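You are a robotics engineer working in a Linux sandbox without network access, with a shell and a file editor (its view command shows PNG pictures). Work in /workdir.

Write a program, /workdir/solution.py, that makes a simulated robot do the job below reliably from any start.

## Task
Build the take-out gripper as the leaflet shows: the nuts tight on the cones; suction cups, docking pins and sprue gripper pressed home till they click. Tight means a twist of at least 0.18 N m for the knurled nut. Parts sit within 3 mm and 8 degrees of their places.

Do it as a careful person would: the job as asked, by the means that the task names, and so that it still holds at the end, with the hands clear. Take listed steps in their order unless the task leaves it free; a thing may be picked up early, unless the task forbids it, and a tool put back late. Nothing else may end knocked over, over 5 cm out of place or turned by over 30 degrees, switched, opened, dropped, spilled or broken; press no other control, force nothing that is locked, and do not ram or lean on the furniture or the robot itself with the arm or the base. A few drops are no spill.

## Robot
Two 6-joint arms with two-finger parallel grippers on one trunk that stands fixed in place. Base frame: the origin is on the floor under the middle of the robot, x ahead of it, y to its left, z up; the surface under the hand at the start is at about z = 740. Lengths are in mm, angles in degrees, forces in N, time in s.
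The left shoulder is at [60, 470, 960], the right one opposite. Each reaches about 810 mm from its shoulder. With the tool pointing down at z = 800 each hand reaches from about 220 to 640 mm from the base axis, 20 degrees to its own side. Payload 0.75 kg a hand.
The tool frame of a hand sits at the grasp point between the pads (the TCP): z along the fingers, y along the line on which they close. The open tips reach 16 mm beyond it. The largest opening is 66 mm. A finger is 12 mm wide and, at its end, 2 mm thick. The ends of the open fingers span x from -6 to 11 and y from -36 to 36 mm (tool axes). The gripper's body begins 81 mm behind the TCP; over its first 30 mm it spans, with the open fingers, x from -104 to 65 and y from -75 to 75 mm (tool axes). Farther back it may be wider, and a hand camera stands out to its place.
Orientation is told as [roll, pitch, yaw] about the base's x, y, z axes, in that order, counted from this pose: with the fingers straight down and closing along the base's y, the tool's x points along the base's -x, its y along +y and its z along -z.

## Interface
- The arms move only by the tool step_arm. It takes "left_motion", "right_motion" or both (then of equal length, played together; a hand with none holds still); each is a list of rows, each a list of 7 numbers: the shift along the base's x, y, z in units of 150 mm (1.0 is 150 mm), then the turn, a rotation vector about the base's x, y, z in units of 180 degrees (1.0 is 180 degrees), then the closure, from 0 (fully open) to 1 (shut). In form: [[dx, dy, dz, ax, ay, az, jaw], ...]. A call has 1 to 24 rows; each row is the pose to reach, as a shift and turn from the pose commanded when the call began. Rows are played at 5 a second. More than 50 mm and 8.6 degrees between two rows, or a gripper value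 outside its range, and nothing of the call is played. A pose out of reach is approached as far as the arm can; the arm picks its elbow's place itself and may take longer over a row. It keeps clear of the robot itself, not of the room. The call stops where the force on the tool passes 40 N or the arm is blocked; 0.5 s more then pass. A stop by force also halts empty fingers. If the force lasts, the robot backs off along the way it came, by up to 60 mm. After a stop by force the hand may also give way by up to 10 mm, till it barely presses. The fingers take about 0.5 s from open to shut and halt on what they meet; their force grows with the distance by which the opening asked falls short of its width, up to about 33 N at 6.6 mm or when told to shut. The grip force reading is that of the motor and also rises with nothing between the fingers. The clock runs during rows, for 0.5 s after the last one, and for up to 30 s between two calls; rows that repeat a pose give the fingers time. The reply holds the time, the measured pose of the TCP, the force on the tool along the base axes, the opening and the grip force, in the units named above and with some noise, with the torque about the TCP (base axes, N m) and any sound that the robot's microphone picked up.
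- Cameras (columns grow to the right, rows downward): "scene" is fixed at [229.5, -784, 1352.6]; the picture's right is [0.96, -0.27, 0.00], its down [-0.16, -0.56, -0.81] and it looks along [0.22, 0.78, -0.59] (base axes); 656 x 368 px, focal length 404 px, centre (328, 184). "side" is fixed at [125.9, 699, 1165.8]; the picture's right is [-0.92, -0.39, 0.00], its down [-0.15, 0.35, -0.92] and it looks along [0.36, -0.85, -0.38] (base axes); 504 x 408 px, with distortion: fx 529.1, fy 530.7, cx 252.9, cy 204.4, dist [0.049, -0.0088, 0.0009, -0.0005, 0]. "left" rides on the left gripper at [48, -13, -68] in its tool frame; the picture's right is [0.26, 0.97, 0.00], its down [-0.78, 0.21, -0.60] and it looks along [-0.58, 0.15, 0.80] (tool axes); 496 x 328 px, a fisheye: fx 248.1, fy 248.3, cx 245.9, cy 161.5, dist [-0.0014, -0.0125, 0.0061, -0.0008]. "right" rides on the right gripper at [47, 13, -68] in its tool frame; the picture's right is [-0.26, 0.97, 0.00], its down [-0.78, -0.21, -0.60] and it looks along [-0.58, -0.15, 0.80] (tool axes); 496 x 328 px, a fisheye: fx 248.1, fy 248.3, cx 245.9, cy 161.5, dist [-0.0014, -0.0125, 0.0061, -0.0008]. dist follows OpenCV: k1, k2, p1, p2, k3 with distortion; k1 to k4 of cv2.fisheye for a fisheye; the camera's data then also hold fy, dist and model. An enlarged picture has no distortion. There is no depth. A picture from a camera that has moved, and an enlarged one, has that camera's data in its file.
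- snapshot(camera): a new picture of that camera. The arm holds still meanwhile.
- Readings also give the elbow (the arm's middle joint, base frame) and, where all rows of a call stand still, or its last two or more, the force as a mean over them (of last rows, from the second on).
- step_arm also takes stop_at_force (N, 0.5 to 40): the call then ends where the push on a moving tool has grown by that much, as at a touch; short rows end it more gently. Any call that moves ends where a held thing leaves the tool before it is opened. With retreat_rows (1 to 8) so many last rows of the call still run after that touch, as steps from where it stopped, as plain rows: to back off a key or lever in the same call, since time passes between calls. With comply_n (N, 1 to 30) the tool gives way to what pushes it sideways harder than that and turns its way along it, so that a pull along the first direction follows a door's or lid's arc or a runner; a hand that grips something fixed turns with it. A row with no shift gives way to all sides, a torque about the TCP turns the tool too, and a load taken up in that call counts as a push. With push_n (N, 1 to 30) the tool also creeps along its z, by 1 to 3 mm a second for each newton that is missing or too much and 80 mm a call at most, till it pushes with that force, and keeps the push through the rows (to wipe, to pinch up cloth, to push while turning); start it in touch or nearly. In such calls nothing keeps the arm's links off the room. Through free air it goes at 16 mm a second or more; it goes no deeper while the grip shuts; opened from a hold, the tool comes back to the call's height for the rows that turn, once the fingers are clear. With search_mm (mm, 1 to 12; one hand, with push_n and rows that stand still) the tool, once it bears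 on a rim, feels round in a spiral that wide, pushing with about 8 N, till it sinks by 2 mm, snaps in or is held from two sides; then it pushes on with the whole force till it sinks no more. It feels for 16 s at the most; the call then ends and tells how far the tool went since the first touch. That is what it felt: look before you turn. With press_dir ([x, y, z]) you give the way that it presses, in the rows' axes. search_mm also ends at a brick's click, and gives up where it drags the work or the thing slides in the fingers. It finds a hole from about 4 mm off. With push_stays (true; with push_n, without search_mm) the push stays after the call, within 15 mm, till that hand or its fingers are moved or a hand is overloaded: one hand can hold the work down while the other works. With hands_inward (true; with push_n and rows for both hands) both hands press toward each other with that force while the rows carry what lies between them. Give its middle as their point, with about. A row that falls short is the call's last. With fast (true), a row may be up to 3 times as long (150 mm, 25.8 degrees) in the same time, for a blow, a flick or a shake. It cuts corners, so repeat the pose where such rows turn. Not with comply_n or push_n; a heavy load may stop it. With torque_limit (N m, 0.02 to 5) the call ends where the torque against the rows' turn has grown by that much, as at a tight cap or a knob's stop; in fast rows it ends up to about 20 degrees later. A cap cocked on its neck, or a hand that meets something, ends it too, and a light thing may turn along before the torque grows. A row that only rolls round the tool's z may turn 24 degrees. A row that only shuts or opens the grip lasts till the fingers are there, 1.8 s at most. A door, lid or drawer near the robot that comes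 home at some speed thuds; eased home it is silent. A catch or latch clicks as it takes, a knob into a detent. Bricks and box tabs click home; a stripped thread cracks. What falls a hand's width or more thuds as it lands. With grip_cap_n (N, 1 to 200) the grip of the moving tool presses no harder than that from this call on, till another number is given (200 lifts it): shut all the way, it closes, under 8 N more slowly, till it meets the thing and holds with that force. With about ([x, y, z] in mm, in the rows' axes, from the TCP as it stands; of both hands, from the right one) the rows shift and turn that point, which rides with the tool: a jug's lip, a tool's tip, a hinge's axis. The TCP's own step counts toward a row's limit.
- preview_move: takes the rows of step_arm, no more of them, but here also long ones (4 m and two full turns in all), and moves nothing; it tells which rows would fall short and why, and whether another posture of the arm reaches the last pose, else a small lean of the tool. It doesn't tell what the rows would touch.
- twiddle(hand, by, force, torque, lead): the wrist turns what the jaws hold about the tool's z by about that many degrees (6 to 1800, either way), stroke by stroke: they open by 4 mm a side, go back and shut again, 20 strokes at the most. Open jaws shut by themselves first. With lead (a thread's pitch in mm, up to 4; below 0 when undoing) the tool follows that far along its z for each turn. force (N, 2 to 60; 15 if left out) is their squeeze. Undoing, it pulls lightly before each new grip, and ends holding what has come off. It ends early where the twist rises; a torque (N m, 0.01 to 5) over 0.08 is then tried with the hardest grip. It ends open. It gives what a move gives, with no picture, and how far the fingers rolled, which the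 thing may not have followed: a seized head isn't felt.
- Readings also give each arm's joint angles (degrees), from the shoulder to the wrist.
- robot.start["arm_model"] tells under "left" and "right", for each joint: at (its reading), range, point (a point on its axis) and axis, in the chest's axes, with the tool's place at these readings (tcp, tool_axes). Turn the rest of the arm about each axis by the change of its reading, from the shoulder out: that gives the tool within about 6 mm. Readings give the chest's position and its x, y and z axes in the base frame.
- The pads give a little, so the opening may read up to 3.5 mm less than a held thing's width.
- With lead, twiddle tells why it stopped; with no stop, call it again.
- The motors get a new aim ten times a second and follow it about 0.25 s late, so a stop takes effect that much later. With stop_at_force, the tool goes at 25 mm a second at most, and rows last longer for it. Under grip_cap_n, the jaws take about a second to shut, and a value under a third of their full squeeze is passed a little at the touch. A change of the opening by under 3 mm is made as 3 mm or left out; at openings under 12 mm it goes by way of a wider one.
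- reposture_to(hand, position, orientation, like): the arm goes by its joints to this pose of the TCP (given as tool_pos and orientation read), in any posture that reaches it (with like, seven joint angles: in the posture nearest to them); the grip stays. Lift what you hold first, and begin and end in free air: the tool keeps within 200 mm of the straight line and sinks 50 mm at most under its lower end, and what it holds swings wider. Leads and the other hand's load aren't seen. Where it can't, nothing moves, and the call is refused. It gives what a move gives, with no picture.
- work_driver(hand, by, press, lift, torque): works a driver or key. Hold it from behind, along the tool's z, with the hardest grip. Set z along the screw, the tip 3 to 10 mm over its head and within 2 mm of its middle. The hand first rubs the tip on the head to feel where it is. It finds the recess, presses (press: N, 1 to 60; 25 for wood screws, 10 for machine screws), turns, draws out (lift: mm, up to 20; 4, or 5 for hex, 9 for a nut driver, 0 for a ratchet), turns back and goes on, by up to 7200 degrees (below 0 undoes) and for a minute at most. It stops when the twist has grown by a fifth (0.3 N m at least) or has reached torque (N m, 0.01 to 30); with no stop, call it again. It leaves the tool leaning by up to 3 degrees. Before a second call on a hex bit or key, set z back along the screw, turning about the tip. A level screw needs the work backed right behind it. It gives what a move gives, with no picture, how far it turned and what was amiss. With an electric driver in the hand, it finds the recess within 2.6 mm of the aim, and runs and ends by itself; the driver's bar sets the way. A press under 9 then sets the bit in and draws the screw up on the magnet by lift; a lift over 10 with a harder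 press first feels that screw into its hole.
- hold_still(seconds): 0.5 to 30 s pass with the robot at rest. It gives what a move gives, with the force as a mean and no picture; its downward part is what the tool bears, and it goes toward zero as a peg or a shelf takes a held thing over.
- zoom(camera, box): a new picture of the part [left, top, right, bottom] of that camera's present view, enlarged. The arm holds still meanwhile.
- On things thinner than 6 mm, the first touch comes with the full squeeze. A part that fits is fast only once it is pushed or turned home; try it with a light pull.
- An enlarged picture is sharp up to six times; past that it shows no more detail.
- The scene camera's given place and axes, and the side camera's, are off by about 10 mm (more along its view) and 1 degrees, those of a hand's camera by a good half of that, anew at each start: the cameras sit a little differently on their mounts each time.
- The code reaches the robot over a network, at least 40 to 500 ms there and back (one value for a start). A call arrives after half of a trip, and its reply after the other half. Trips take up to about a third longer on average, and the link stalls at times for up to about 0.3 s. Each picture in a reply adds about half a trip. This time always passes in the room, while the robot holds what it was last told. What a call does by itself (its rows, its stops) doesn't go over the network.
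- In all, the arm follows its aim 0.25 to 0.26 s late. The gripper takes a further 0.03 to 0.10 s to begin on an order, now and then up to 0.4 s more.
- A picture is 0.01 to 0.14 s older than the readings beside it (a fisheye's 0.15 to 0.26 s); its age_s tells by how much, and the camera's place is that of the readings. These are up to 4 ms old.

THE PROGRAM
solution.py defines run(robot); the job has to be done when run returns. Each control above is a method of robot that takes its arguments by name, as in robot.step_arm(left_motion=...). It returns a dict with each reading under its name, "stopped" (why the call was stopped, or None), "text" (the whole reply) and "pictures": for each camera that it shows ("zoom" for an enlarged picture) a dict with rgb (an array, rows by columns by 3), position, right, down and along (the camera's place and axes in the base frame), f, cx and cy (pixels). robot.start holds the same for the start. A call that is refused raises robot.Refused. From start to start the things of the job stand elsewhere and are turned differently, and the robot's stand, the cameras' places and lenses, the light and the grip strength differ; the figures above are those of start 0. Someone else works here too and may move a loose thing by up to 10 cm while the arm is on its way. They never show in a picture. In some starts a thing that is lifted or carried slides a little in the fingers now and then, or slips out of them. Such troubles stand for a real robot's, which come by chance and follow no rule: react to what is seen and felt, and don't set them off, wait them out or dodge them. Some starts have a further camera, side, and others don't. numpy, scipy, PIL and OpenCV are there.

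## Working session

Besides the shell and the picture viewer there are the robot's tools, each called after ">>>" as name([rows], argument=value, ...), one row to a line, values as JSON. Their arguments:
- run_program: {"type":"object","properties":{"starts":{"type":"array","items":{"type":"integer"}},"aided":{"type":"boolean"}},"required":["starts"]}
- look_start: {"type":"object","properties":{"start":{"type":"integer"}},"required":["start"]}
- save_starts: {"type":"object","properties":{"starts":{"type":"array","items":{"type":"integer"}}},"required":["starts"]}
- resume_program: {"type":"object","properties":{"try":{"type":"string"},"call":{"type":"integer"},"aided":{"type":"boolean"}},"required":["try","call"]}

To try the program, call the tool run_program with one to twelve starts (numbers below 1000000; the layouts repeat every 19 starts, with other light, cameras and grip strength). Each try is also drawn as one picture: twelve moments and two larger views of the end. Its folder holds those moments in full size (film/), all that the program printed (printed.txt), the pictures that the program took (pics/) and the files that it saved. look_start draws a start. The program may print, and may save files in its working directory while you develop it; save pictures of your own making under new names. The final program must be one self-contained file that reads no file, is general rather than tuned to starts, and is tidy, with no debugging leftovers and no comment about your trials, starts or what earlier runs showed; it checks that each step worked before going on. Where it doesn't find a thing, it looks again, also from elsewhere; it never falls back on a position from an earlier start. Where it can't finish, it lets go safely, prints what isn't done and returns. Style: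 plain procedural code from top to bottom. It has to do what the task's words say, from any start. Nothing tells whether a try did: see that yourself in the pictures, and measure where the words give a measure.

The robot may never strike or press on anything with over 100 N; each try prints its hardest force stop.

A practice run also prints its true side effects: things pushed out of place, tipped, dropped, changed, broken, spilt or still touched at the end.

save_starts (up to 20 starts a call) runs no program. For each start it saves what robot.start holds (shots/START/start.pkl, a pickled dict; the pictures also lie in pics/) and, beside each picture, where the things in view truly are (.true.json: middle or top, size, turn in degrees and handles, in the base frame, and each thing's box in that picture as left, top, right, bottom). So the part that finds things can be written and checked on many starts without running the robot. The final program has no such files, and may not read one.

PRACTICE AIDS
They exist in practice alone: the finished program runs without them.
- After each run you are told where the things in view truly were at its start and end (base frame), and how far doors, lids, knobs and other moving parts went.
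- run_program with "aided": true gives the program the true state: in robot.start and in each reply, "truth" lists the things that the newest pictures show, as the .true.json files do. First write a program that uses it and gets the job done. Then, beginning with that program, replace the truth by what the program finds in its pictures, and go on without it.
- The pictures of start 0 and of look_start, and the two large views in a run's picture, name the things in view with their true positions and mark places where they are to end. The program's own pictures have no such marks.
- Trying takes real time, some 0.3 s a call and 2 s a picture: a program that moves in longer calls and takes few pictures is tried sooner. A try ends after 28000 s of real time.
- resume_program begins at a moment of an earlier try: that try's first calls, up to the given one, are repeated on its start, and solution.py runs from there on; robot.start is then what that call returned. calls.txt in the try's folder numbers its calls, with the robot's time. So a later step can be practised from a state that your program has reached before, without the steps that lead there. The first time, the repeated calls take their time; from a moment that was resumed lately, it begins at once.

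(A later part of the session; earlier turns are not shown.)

```bash
cd /workdir && sed -n 621,1200p solution.py
```

```text
    """Look for the plate's shape in a top view of the picture, then fit the camera to it."""
    def grid(half_x, half_y):
        return np.meshgrid(np.arange(-half_x, half_x + 1, 2.5), np.arange(-half_y, half_y + 1, 2.5), indexing="ij")

    gx, gy = grid(100 + span, 150 + span)
    uv, depth = project(view, W.plate[:3] + np.stack([gx, gy, 0 * gx], -1))
    top = sample((view.looks["plate"] * 2 - 1) * view.free, uv) * in_picture(view, uv, depth)
    tx, ty = grid(100, 150)
    guesses = []
    for yaw in rad([-8, -4, 0, 4, 8]):
        for scale in (0.9, 1.0, 1.1):
            local = np.stack([tx, ty, 0 * tx], -1) @ about_z(yaw + W.plate[3]) / scale
            outside = (np.abs(local[..., :2]) - PLATE_HALF).max(-1)
            shape = np.select([outside < -18, outside < 0, outside < 18], [0.3, 1.0, -1.0]) / scale ** 2
            score = cv2.matchTemplate(top.astype(np.float32), shape.astype(np.float32), cv2.TM_CCORR)
            i, j = np.unravel_index(score.argmax(), score.shape)
            guesses.append((score[i, j], i * 2.5 - span, j * 2.5 - span, yaw, scale))
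    fits = []
    for _, dx, dy, yaw, scale in sorted(guesses, reverse=True)[:4]:
        guess = SimpleNamespace(**vars(view))
        guess.p = W.plate[:3] + about_z(-yaw) @ (view.p - W.plate[:3] - [dx, dy, 0]) / scale
        guess.R = about_z(-yaw) @ view.R
        fits.append(fit_camera(guess, (20, 14, 9, 6, 4, 3, 2), 30.0, rad(6)))
    return max(filter(None, fits), key=lambda fit: fit.edges.good.sum(), default=None)


def fit_models():
    """Fit both arms' error models and the plate's place to all sightings of the plate."""
    n = len(ARM_SPREAD)
    spread = np.r_[ARM_SPREAD, ARM_SPREAD, PLATE_SPREAD]
    for sweep in range(4):
        x = np.r_[W.arm["left"].model, W.arm["right"].model, W.plate]
        H = np.diag(spread ** -2)
        g = H @ (np.r_[np.zeros(2 * n), W.plate[:2], PLATE_Z, 0] - x)
        for seen in W.sightings:
            p, R = true_camera(seen.hand, seen.q)
            _, tool, axes, points = chain(seen.hand, seen.q + joint_errors(seen.hand, seen.q))
            joints = np.vstack([np.cross(axes, p - points).T, axes.T])
            zero, first = np.zeros((3, 3)), HANDS.index(seen.hand) * n
            J = np.zeros((6, 2 * n + 4))
            J[:, first:first + n] = np.hstack([joints, joints[:, 1:3] * weight_torques(seen.q),
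                                               np.block([[tool, zero, np.eye(3)], [zero, tool, zero]])])
            J[:3, -4:-1] = -np.eye(3)
            J[:, -1] = -np.r_[np.cross(UP, p - W.plate[:3]), UP]
            seen.miss = np.r_[on_plate(seen.p) - p, turn_vector(about_z(W.plate[3]) @ seen.R @ R.T)]
            weight = seen.weight / (1 + seen.miss @ seen.weight @ seen.miss / 25) ** (0.5 if sweep else 0)
            H, g = H + J.T @ weight @ J, g + J.T @ weight @ seen.miss
        x += np.linalg.solve(H, g)
        W.arm["left"].model, W.arm["right"].model, W.plate = x[:n], x[n:2 * n], x[2 * n:]


def sight_plate(view, span=0):
    """Use the plate in a picture to improve the error model; gives the camera as fitted, or None."""
    clear = without(view, parts_off_their_feet(view))
    fitted = search_plate(clear, span) if span else fit_camera(clear, (7, 5, 3, 2), 4.0, rad(1.5))
    if fitted is None or fitted.edges.good.sum() < np.interp(len(fitted.edges.good), *ENOUGH_EDGES):
        return None
    own = np.linalg.inv(fitted.edges.information + 1e-6 * np.eye(6)) * 4
    back = about_z(-W.plate[3])
    seen = SimpleNamespace(hand=view.hand, q=view.q, p=back @ (fitted.p - W.plate[:3]), R=back @ fitted.R,
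                           weight=np.linalg.inv(own + np.diag([0.3 ** 2] * 3 + [rad(0.08) ** 2] * 3)))
    W.sightings.append(seen)
    fit_models()
    view.p, view.R = true_camera(view.hand, view.q)
    return seen

# ---------------------------------------------------------------- the parts in pictures

# Outlines as (height, radius) from the foot up.
SHAPES = {"cone": [(0, 17.95), (12, 17.95), (22, 13.05)],
          "nut": [(0, 13), (14, 13)],
          "cup": [(0, 8.9), (13, 8.9), (13.01, 12.9), (17.5, 7.4), (26, 14.2)],
          "sprue": [(12, 10.92), (58, 10.92)],
          "pin": [(13, 7.96), (73, 7.96), (83, 3.96)]}
MATERIAL = {"cone": "white", "nut": "red", "cup": "blue", "sprue": "green", "pin": "gold"}
MARK_HEIGHT = {"cup": 18.7, "sprue": 75.0}
INNER_RIMS = {"cone": (5.45, 13.0)}
TABLE_AROUND = {"cone": 0.7, "nut": 0.7, "cup": 0.55, "sprue": 0.5, "pin": 0.0}
JAW_CENTRES, JAW_HALF = np.array([[0, 5.5, 69.0], [0, -5.5, 69.0]]), np.array([3.8, 2.2, 11.0])
REST_TILTS = {"cone": (90, 116, 180), "nut": (90,), "cup": (73, 84, 180), "sprue": (90,), "pin": (90,)}
RODS = ("sprue", "pin")
LEVEL = np.eye(3)
FIXED = 1e-4
RACK_FLOOR = 745.0
TABLE_FRONT = 205.0       # from the middle of the plate to the table's edge


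def middle_of(kind):
    return np.array([0, 0, (SHAPES[kind][0][0] + SHAPES[kind][-1][0]) / 2])


def middle_point(part):
    return part.foot + part.R @ middle_of(part.kind)


def has_fallen(part):
    return part.R[2, 2] < 0.9


def foot_over_floor(kind, R):
    """How high the foot of a part with these axes is over its lowest point."""
    return max(0.0, *(radius * np.hypot(R[0, 2], R[1, 2]) - z * R[2, 2] for z, radius in SHAPES[kind]))


def floor_of(part):
    return part.foot[2] - foot_over_floor(part.kind, part.R)


def rest_axes(tilts):
    return [about_z(heading) @ about_y(rad(tilt))
            for tilt in tilts for heading in rad(range(0, 360, 30 if tilt % 180 else 360))]


def part_outline(kind, eye, foot, R):
    shape = SHAPES[kind]
    pieces = [frustum_outline(eye, foot, R, *a, *b, 48) for a, b in zip(shape, shape[1:]) if b[0] - a[0] > 0.1]
    X, tangent, outward = [np.vstack(x) for x in zip(*pieces)]
    beside = (X + 0.4 * outward - foot) @ R
    ray = beside[:, None] + unit((X - eye) @ R)[:, None] * np.arange(-40, 40.1, 0.7)[None, :, None]
    radius = np.interp(ray[..., 2], *zip(*shape), left=0, right=0)
    clear = (np.hypot(ray[..., 0], ray[..., 1]) >= radius).all(1)
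    pieces = [(X[clear], tangent[clear], outward[clear], [MATERIAL[kind]] * clear.sum())]
    top = foot + shape[-1][0] * R[:, 2]
    if norm(eye - top) < 130 and unit(eye - top) @ R[:, 2] > 0.3:
        pieces += [(*circle(top, radius, 24, R), ["any"] * 24) for radius in INNER_RIMS.get(kind, ())]
    return [np.concatenate(x) for x in zip(*pieces)]


def fit_part(view, kind, foot, R, frame, spread, reach, pinch=1.0, mark=None):
    """Fit a part's pose to its outline; spread tells how far it may shift and turn along the frame's axes.

    A soft part is squeezed along the frame's y to the share of its width that pinch gives.
    A mark is the pixel at which a point of the part's axis was found.
    """
    squeeze = frame @ np.diag([1.0, pinch, 1.0]) @ frame.T
    x, middle = np.zeros(6), middle_of(kind)
    fit = SimpleNamespace(kind=kind, foot=foot, R=R)
    scale = view.f / norm(foot + R @ middle - view.p)
    fringe = int(3 * scale) + 1

    def by_pose(X, J):
        return np.hstack([J @ frame, np.cross(X - fit.foot - fit.R @ middle, J) @ frame])

    for reach in np.geomspace(max(reach * scale, 4), 2.5, 6):
        X, tangent, outward, material = part_outline(kind, np.linalg.solve(squeeze, view.p - fit.foot), 0 * UP, fit.R)
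        edges = measure_edges(view, fit.foot + X @ squeeze, tangent @ squeeze, outward, material, reach, fringe)
        if edges is None:
            return None
        prior = np.diag(np.asarray(spread, float) ** -2)
        pull = prior @ x
        if mark is not None:
            point = fit.foot + MARK_HEIGHT[kind] * fit.R[:, 2]
            uv = project(view, point)[0]
            J = by_pose(point, (project(view, point + 0.1 * LEVEL)[0] - uv).T / 0.1)
            prior, pull = prior + 4 * J.T @ J, pull - 4 * J.T @ (mark - uv)
        x += robust_step(edges, by_pose(edges.X, edges.J), reach, prior, np.linalg.solve(prior, pull))
        fit.R = turn(frame @ x[3:]) @ R
        fit.foot = foot + R @ middle + frame @ x[:3] - fit.R @ middle
    fit.edges, fit.share, fit.scale = edges, edges.good.sum() / len(X), scale
    return fit


def find_dot(view, near):
    """The pixel of the dark dot in the bowl of a cup that is near a point, or None."""
    scale = view.f / norm(near - view.p)
    light = cv2.GaussianBlur(np.log(view.light), (0, 0), 0.5 * scale)
    blue = (view.looks["blue"] > 0.4).astype(np.uint8)
    blue = cv2.morphologyEx(blue, cv2.MORPH_CLOSE, np.ones((int(4 * scale),) * 2))
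    pixels = np.stack(np.indices(light.shape)[::-1], -1)
    possible = np.linalg.norm(pixels - project(view, near)[0], axis=-1) < 12 * scale
    possible &= cv2.distanceTransform(blue, cv2.DIST_L2, 3) > 3.5 * scale
    ring = np.round(circle(0 * UP, 2.4 * scale, 10)[0][:, :2]).astype(int)
    darker = (np.min([np.roll(light, shift, (0, 1)) for shift in ring], 0) - light) * possible
    if darker.max() < 0.2:
        return None
    darkest = pixels.reshape(-1, 2)[darker.argmax()]
    core = (darker > darker.max() / 2) & (np.linalg.norm(pixels - darkest, axis=-1) < 2 * scale)
    return np.average(pixels[core], 0, darker[core])


def paint_hull(view, mask, points):
    uv, depth = project(view, points)
    if depth.min() > 5:
        cv2.fillConvexPoly(mask, cv2.convexHull((uv * 8).round().clip(-1e5, 1e5).astype(np.int32)), 1, shift=3)


def silhouette(view, kind, foot, R):
    mask = np.zeros(view.light.shape, np.uint8)
    rings = [circle(foot + z * R[:, 2], r, 16, R)[0] for z, r in SHAPES[kind]]
    for a, b in zip(rings, rings[1:]):
        paint_hull(view, mask, np.vstack([a, b]))
    return mask


def without(view, mask):
    return SimpleNamespace(**dict(vars(view), free=view.free & ~mask))


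def parts_off_their_feet(view, but=None):
    """The pixels of all parts except those that stand on the table or in the rack."""
    mask = np.zeros(view.light.shape, np.uint8)
    for part in W.parts:
        if part is not but and (not is_loose(part) or has_fallen(part) or part.foot[2] > RACK_FLOOR + 5):
            mask |= silhouette(view, part.kind, part.foot, part.R)
    return cv2.dilate(mask, np.ones((7, 7))) > 0


def behind_plate(view):
    """The pixels in which the plate hides the table."""
    if view.hidden is None:
        mask = np.zeros(view.light.shape, np.uint8)
        for x in np.linspace(-1, 1, 5)[:-1]:
            for y in np.linspace(-1, 1, 7)[:-1]:
                paint_hull(view, mask, np.array([on_plate(np.r_[(PLATE_HALF + 1.5) * (x + dx, y + dy), z])
                                                 for dx in (0, 1 / 2) for dy in (0, 1 / 3) for z in (0, -13)]))
        for stud in STUDS:
            paint_hull(view, mask, np.vstack([circle(on_plate(stud + z * UP), 6.5, 8)[0] for z in (0, STUD_HEIGHT)]))
        view.hidden = mask > 0
    return view.hidden


def likeness(view, kind, foot, R):
    """The share of a part that could be seen, how much of that has its colour, and the same for a rim round it."""
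    mask = silhouette(view, kind, foot, R)
    width = 2 * int(2.5 * view.f / norm(foot - view.p)) + 5
    rim = (cv2.dilate(mask, np.ones((width, width))) > cv2.dilate(mask, np.ones((3, 3)))) & view.free
    inside = (mask > 0) & view.free
    uv, depth = project(view, part_points(kind, foot, R))
    if inside.sum() < 15 or rim.sum() < 15:
        return SimpleNamespace(seen=0.0, inside=0.0, rim=0.0, table=0.0, bare=0.0)
    colour, table = view.looks[MATERIAL[kind]], view.looks["table"]
    return SimpleNamespace(seen=inside.sum() / mask.sum() * in_picture(view, uv, depth).mean(),
                           inside=colour[inside].mean(), rim=colour[rim].mean(),
                           table=table[rim].mean(), bare=table[inside].mean())


def open_view(view, kind, floor, but=None):
    """The view without the pixels in which a loose part of this kind can't be made out on this floor."""
    mask = parts_off_their_feet(view, but)
    return without(view, mask if kind == "sprue" or floor > RACK_FLOOR + 5 else mask | behind_plate(view))


def on_ray(view, ray, height):
    return view.p + ray * (height - view.p[2]) / ray[2]


def blobs(view, kind, floor):
    """The lines of sight to the patches of a kind's colour that are of a fitting size for a part on this floor."""
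    mask = ((view.looks[MATERIAL[kind]] > 0.5) & view.free).astype(np.uint8)
    stats, centres = cv2.connectedComponentsWithStats(cv2.morphologyEx(mask, cv2.MORPH_OPEN, np.ones((3, 3))))[2:]
    for area, centre in zip(stats[1:, cv2.CC_STAT_AREA], centres[1:]):
        ray = view.R @ np.r_[(centre - view.centre) / view.f, 1.0]
        if ray[2] < -0.4 * norm(ray):
            point = on_ray(view, ray, floor + middle_of(kind)[2])
            size = area * ((point - view.p) @ view.R[:, 2] / view.f) ** 2 / norm(ray)
            if 100 < size < 2600 and 180 < point[0] < 800 and abs(point[1]) < 620:
                yield ray


def fit_resting(view, kind, foot, R, reach):
    """The fit of a part that rests near this pose, if there is one."""
    best, start, spin = None, foot + R @ middle_of(kind), rad(12) if abs(R[2, 2]) < 0.9 else FIXED
    for _ in range(3):
        fit = fit_part(view, kind, foot, R, LEVEL, [reach, reach, 0.3, FIXED, FIXED, spin], reach)
        if fit is None or norm(middle_point(fit) - start) > 12 + 2 * reach:
            break
        fit.foot[2] = foot[2]
        fit.like = likeness(view, kind, fit.foot, fit.R)
        fit.quality = fit.share * fit.like.inside * min(fit.scale, 2.0)
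        best = fit if best is None or fit.quality > best.quality else best
        if norm(fit.foot - foot) < reach / 3:
            break
        foot, R = fit.foot, fit.R
    if best and best.share > 0.3 and best.like.seen > 0.45 and best.like.inside > 0.5 and best.like.rim < 0.3:
        return right_way_round(view, best) if kind in RODS and has_fallen(best) else best
    return None


def right_way_round(view, fit):
    """The body of a lying rod looks alike both ways; its ends are told apart by how far they stick out."""
    colour, length = np.log(view.rgb + 15), BULK[fit.kind][1]
    heights = (np.array([-9, 2, length - 8, length + 2])[:, None] + np.arange(7)).reshape(-1, 1, 1)

    def rate(pose):
        foot, axis = pose[0], pose[1][:, 2]
        across = np.arange(-11, 12)[:, None] * unit(np.cross(axis, foot - view.p))
        uv, depth = project(view, foot + heights * axis + across)
        sharp = np.linalg.norm(np.diff(sample(colour, uv), axis=1), axis=2).max(1)
        seen = (in_picture(view, uv, depth) & (sample(view.free.astype(np.float32), uv) > 0.9)).all(1)
        return (np.tanh(sharp / 0.3) - 0.55) * seen @ np.repeat([-1, 1, 1, -1], 7)

    turned = fit.foot + 2 * fit.R @ middle_of(fit.kind), about_z(np.pi) @ fit.R
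    fit.foot, fit.R = max((fit.foot, fit.R), turned, key=rate)
    return fit


def part_on_ray(view, kind, ray, floor, may_have_fallen):
    """The fit of a part that is seen along a line of sight, if there is one."""
    def foot_for(R, floor):
        middle = R @ middle_of(kind)
        return on_ray(view, ray, floor + foot_over_floor(kind, R) + middle[2]) - middle

    def promise(R):
        like = likeness(view, kind, foot_for(R, floor), R)
        return like.inside - like.rim

    in_rack = kind == "pin" and floor == TABLE_Z
    best = fit_resting(view, kind, foot_for(LEVEL, RACK_FLOOR if in_rack else floor), LEVEL, 12)
    if may_have_fallen and (best is None or best.share < 0.75):
        bar = max(best.share + 0.1 if best else 0, 0.5)
        for R in sorted(rest_axes(REST_TILTS[kind]), key=promise)[-7:]:
            fit = fit_resting(view, kind, foot_for(R, floor), R, 6)
            if fit and fit.share > bar:
                best, bar = fit, fit.share
    return best


def is_loose(part):
    return part.place is None and not any(W.arm[hand].held is part for hand in HANDS)


def loose_parts(kind):
    return [part for part in W.parts if part.kind == kind and is_loose(part)]


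def forget(part):
    W.parts[:] = [other for other in W.parts if other is not part]
    W.last_seen[part.kind] = np.r_[part.foot[:2], TABLE_Z]


def missing(kind):
    """How many parts of a kind are not accounted for."""
    return sum(place.kind == kind for place in W.places) - sum(part.kind == kind for part in W.parts)


def notice(view):
    """Bring the list of loose parts up to date with a picture."""
    for kind in SHAPES:
        for part in loose_parts(kind):
            like = likeness(open_view(view, kind, floor_of(part), part), kind, part.foot, part.R)
            if like.seen > 0.7 and like.inside < 0.1 and like.bare > 0.75:
                forget(part)
        astray = kind in W.last_seen and missing(kind) > 0
        for floor in [TABLE_Z] * bool(loose_parts(kind) or missing(kind) > 0) + [W.plate[2]] * astray:
            clear = open_view(view, kind, floor)
            fits = (part_on_ray(clear, kind, ray, floor, astray) for ray in blobs(clear, kind, floor))
            for fit in filter(None, fits):
                middle = middle_point(fit)
                if floor == TABLE_Z:
                    believable = fit.like.table >= TABLE_AROUND[kind] and leaflet_distance(fit.foot) >= 5
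                    believable &= middle[0] > W.plate[0] - TABLE_FRONT
                else:
                    believable = plate_distance(np.r_[middle[:2], floor]) < 1 and missing(kind) > 0 and fit.share > 0.5
                if believable:
                    enter_part(fit)


def enter_part(fit):
    near = 35 if fit.kind in RODS else 25
    known = [part for part in loose_parts(fit.kind) if norm((middle_point(part) - middle_point(fit))[:2]) < near]
    if not known and (missing(fit.kind) > 0 or fit.share > 0.55):
        W.parts.append(SimpleNamespace(kind=fit.kind, foot=fit.foot, R=fit.R, place=None, quality=fit.quality,
                                       setbacks=0, tight=False, turn_known=False))
    elif known and not has_fallen(fit) and abs(known[0].foot[2] - fit.foot[2]) < 1:
        if fit.quality > min(known[0].quality, 0.7):
            known[0].foot, known[0].quality = fit.foot, fit.quality


def jaw_edges(eye):
    """Points on those edges of the sprue gripper's jaws that can be seen from a point, and their directions."""
    points, tangents = [], []
    for centre in JAW_CENTRES:
        for axis, count in enumerate((6, 4, 10)):
            for signs in ((1, 1), (1, -1), (-1, 1), (-1, -1)):
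                corner = np.insert(signs, axis, 0)
                if corner[2] >= 0 and ((eye - centre) * corner > JAW_HALF * np.abs(corner)).any():
                    points.append(centre + JAW_HALF * (corner + np.outer(np.linspace(-0.8, 0.8, count), LEVEL[axis])))
                    tangents += [LEVEL[axis]] * count
    points = np.vstack(points)
    rays = points[:, None] + unit(eye - points)[:, None] * np.arange(1, 30, 1.5)[:, None]
    seen = np.min([box_distance(rays, centre, LEVEL, JAW_HALF).min(1) for centre in JAW_CENTRES], 0) > -0.2
    return points[seen], np.array(tangents)[seen]


def jaw_turn(view, foot, R, slack=2.5):
    """How far the sprue gripper is turned from these axes, and the pixel between its jaws if they are plain."""
    colour = cv2.GaussianBlur(np.log(view.rgb + 15), (0, 0), 0.8)
    scale = view.f / norm(foot + BULK["sprue"][1] * R[:, 2] - view.p)

    def rate(angle, middle, half, pitch):
        line, axes = np.arange(-half, half + pitch / 2, pitch), R @ about_z(angle)
        shifts = middle + np.stack(np.meshgrid(line, line), -1).reshape(-1, 2)
        points, tangents = jaw_edges((view.p - foot) @ axes)
        uv, depth = project(view, foot + points @ axes.T)
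        along = project(view, foot + (points + tangents) @ axes.T)[0] - uv
        length = np.linalg.norm(along, axis=1) * np.where(tangents[:, 2], 2.0, 1.2) * in_picture(view, uv, depth)
        normal, uv = unit(along)[:, ::-1] * [1, -1], uv + shifts[:, None]
        step = np.linalg.norm(sample(colour, uv + normal) - sample(colour, uv - normal), axis=-1)
        scores = np.tanh(step / 0.6) @ length / np.sqrt(150 * scale * length.sum() + 1)
        return scores.max(), angle, tuple(shifts[scores.argmax()])

    coarse = sorted((rate(angle, 0, round(slack * scale), 1.0) for angle in rad(np.arange(-90, 90, 4))), reverse=True)
    score, angle, shift = max(rate(angle + more, shift, 1.5, 0.5)
                              for _, angle, shift in coarse[:3] for more in rad(np.arange(-3, 3.1, 0.5)))
    plain = score > max(entry[0] for entry in coarse if abs(wrap(entry[1] - angle, np.pi)) > rad(14)) + 0.055
    return angle, project(view, foot + MARK_HEIGHT["sprue"] * R[:, 2])[0] + shift if plain else None


def find_leaflet(views):
    """Place the leaflet's front edge on the border of the bare table behind the plate."""
    def ground(xs, ys):
        gx, gy = np.meshgrid(np.arange(*xs, 3.0), np.arange(*ys, 3.0), indexing="ij")
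        return np.stack([gx, gy, 0 * gx], -1)

    area = ground((40, 380), (-420, 420)) + [*W.plate[:2], TABLE_Z]
    bare = np.full(area.shape[:2], -2.0, np.float32)
    for view in views:
        uv, depth = project(view, area)
        seen = in_picture(view, uv, depth) & (sample((view.free & ~behind_plate(view)).astype(np.float32), uv) > 0.9)
        bare[seen] = np.maximum(bare, 2 * sample(cv2.blur(view.looks["table"], (5, 5)), uv) - 1)[seen]
    bare[bare < -1] = 0
    patch, guesses = ground((-75, 120), (-270, 270)), []
    for yaw in rad(np.arange(-14, 14.1, 1)):
        x, y, _ = np.moveaxis(patch @ about_z(yaw), -1, 0)
        outside = np.maximum(-x, np.abs(y) - LEAFLET_HALF_WIDTH)
        shape = np.sign(outside) * (np.abs(outside) < 24) * (x < 70)
        score = cv2.matchTemplate(bare, shape.astype(np.float32), cv2.TM_CCORR)
        i, j = np.unravel_index(score.argmax(), score.shape)
        guesses.append((score[i, j], *(area[i, j] - patch[0, 0])[:2], yaw))
    W.leaflet = np.array(max(guesses)[1:]) - [LEAFLET_LIP, 0, 0]
# ---------------------------------------------------------------- room for the hand

# Radius and height of the cylinder that encloses each kind of part.
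BULK = {"cone": (17.9, 22.0), "nut": (13.3, 14.0), "cup": (14.3, 26.0), "sprue": (11.0, 81.0), "pin": (8.0, 83.0)}
RACK_OFFSET, RACK_HALF = np.array([-135.0, -155.0, -41.0]), np.array([21.0, 101.0, 9.0])
LEAFLET_HALF_WIDTH, LEAFLET_DEPTH, LEAFLET_HEIGHT, LEAFLET_LEAN, LEAFLET_LIP = 210.0, 193.0, 265.0, rad(27), 7.0
DECK_CENTRE, DECK_HALF = np.array([-30.0, 0.0, 670.0]), np.array([212.0, 620.0, 205.0])
PARKING = {"left": np.array([300.0, 500.0, 960.0]), "right": np.array([300.0, -500.0, 960.0])}
FINGERTIP = np.array([2.6, 0.0, 16.0])


def box_points(low, high, pitch):
    axes = [np.linspace(a, b, int((b - a) / pitch) + 2) for a, b in zip(low, high)]
    points = np.stack(np.meshgrid(*axes), -1).reshape(-1, 3)
    return points[((points == low) | (points == high)).any(1)]


def finger_points():
    """Points on one finger, with y counted outward from its pad."""
    points = []
    for s in (0, 3, 7, 12, 17, 23, 30, 37, 45, 53, 61, 69, 78, 88):
        half = 5.5 + 0.326 * min(s, 69)
        for y in (0.08 * s, min(2 + 0.44 * s, 27)):
            points += [FINGERTIP + (x, y, -s) for x in np.linspace(-half, half, int(half / 4.5) + 2)]
    return np.array(points)


FINGER = finger_points()
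FINGER_ENDS = 2 * int((FINGER[:, 2] > FINGERTIP[2] - 20).sum())
HAND_BODY = np.vstack([box_points((-20, -77, -112), (20, 77, -81), 16),
                       box_points((-40, -35, -200), (40, 35, -112), 25),
                       [(x, y, z) for y in (-22, -11, 0, 11, 22) for x, z in
                        ((61, -71), (71, -81), (49, -78), (35, -83), (65, -110), (-102, -94), (-83, -104),
                         (-64, -112), (-111, -117), (-45, -112), (-100, -140))]])


def hand_points(opening):
    """Points on the hand, those on the ends of the fingers first."""
    finger = FINGER + [0, opening / 2, 0]
    return np.vstack([np.stack([finger, finger * [1, -1, 1]], 1).reshape(-1, 3), HAND_BODY])


def part_points(kind, foot, R):
    radius, height = BULK[kind]
    return np.vstack([circle(foot + z * R[:, 2], radius, 10, R)[0] for z in (0, height / 2, height)])


def top_of(part):
    return part_points(part.kind, part.foot, part.R)[:, 2].max()


def box_distance(points, centre, R, half):
    local = np.tensordot(R.T, points - centre, (1, -1))
    d = [np.abs(x) - size for x, size in zip(local, half)]
    return np.sqrt(sum(np.maximum(x, 0) ** 2 for x in d)) + np.minimum(np.max(d, 0), 0)


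def plate_distance(points):
    return box_distance(points, on_plate(np.array([0, 0, -25.0])), about_z(W.plate[3]), np.r_[PLATE_HALF, 25.0])


def leaflet_distance(points):
    x, y, z = np.moveaxis((points - [*W.leaflet[:2], TABLE_Z]) @ about_z(W.leaflet[2]), -1, 0)
    in_front = z * np.sin(LEAFLET_LEAN) - x * np.cos(LEAFLET_LEAN)
    return np.max([in_front, np.abs(y) - LEAFLET_HALF_WIDTH, x - LEAFLET_DEPTH, z - LEAFLET_HEIGHT], 0) - 3


def posts(skip, margin):
    """Upright cylinders on the table and the plate, those that can be knocked over with a margin: x, y, radius, top."""
    found = [(*on_plate(stud)[:2], 5.0, W.plate[2] + STUD_HEIGHT) for stud in STUDS]
    found += [(*shoulder[:2], 95.0, 1020.0) for shoulder in SHOULDER.values()]
    for part in W.parts:
        if not any(part is other for other in skip):
            radius, height = np.add(BULK[part.kind], margin * (part.foot[2] < RACK_FLOOR + 5))
            if has_fallen(part):
                axis = part.foot + np.linspace(0, height, 7)[:, None] * part.R[:, 2]
                found += [(x, y, radius, z + radius) for x, y, z in axis]
            else:
                found.append((*part.foot[:2], radius, part.foot[2] + height))
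    return np.array(found)


def clearance(points, skip=(), ends=0, margin=0.0):
    """The least distance from each set of points to anything; the first few may come close to what is below."""
    table = points[..., 2] - TABLE_Z
    plate = plate_distance(points)
    table[..., :ends] += 30
    plate[..., :ends] += 30 * (points[..., :ends, 2].min(-1, keepdims=True, initial=1e4) > W.plate[2] - 4)
    d = np.min([table, plate, box_distance(points, on_plate(RACK_OFFSET), about_z(W.plate[3]), RACK_HALF),
                box_distance(points, DECK_CENTRE, LEVEL, DECK_HALF), leaflet_distance(points)], 0).min(-1)
    low, high = points.reshape(-1, 3).min(0), points.reshape(-1, 3).max(0)
    for x, y, radius, top in posts(skip, margin):
        if low[2] - 30 < top and (np.abs((low + high)[:2] / 2 - (x, y)) < (high - low)[:2] / 2 + radius + 30).all():
            beside, above = np.hypot(points[..., 0] - x, points[..., 1] - y) - radius, points[..., 2] - top
            gap = np.hypot(np.maximum(beside, 0), np.maximum(above, 0)) + np.minimum(np.maximum(beside, above), 0)
            d = np.minimum(d, gap.min(-1))
    return d


def placed(points, p, R):
    """Points of the tool in the base frame, for a pose or a stack of poses."""
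    return p[..., None, :] + points @ np.swapaxes(R, -1, -2)


def moving_points(hand):
    """The hand as it is now, with what it holds."""
    arm = W.arm[hand]
    points = hand_points(arm.gap)
    if arm.held:
        points = np.vstack([points, part_points(arm.held.kind, arm.grip.foot, arm.grip.R)])
    return points


def within_reach(hand, p, R, margin=2.0):
    """The position drawn toward the shoulder as far as the arm needs."""
    w = p - HAND_LENGTH * R[:, 2] - SHOULDER[hand] - W.arm[hand].model[14:17]
    room = np.sqrt(max((REACH - margin) ** 2 - w[2] ** 2, 1.0))
    return p - np.r_[unit(w[:2]), 0] * max(0.0, np.hypot(w[0], w[1]) - room)


def travel(hand, p, R, rest=1):
    """Go from one free pose to another, over whatever stands between, and slowly where there is little room."""
    arm = W.arm[hand]
    points, (p0, R0), best = moving_points(hand), true_pose(hand), None
    for height in (0, 860, 900, 940, 990, 1050):
        stops = [joints_for(hand, within_reach(hand, np.r_[a[:2], height], axes), axes)
                 for a, axes in ((p0, R0), (p, R)) if a[2] < height - 5]
        stops = [arm.q] + [np.clip(q, JOINT_LOW, JOINT_HIGH) for q in stops] + [joints_for(hand, p, R)]
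        path = np.vstack([arm.q] + [np.linspace(a, b, int(np.abs(b - a).max() / rad(2.5)) + 2)[1:]
                                    for a, b in zip(stops, stops[1:])])
        shapes = placed(points, *map(np.array, zip(*(true_pose(hand, q) for q in path))))
        gone = np.r_[0, np.cumsum(np.linalg.norm(np.diff(shapes[:, ::7], axis=0), axis=2).max(1))]
        room, from_ends = clearance(shapes, [arm.held]), np.array([gone, gone[-1] - gone])
        spare = (room - np.minimum((room[[0, -1], None] - 2 + 0.15 * from_ends).min(0), 25.0)).min()
        if best is None or spare > best[0]:
            best = spare, path, gone, np.minimum(room - 3, 10 + 0.4 * from_ends.min(0))
        if spare >= 0:
            break
    spare, path, gone, pace = best
    pace = np.clip(pace, 7, 22 if arm.held else 44)
    rows = np.r_[0, np.cumsum(np.diff(gone) / np.minimum(pace[1:], pace[:-1]))]
    times = np.linspace(0, rows[-1], int(rows[-1]) + 2)[1:]
    drive(hand, np.column_stack([np.interp(times, rows, joint) for joint in path.T]), rest=rest)


def lifted(hand, p, R, height):
    return within_reach(hand, p + height * UP, R), R


def rise(hand, height):
```

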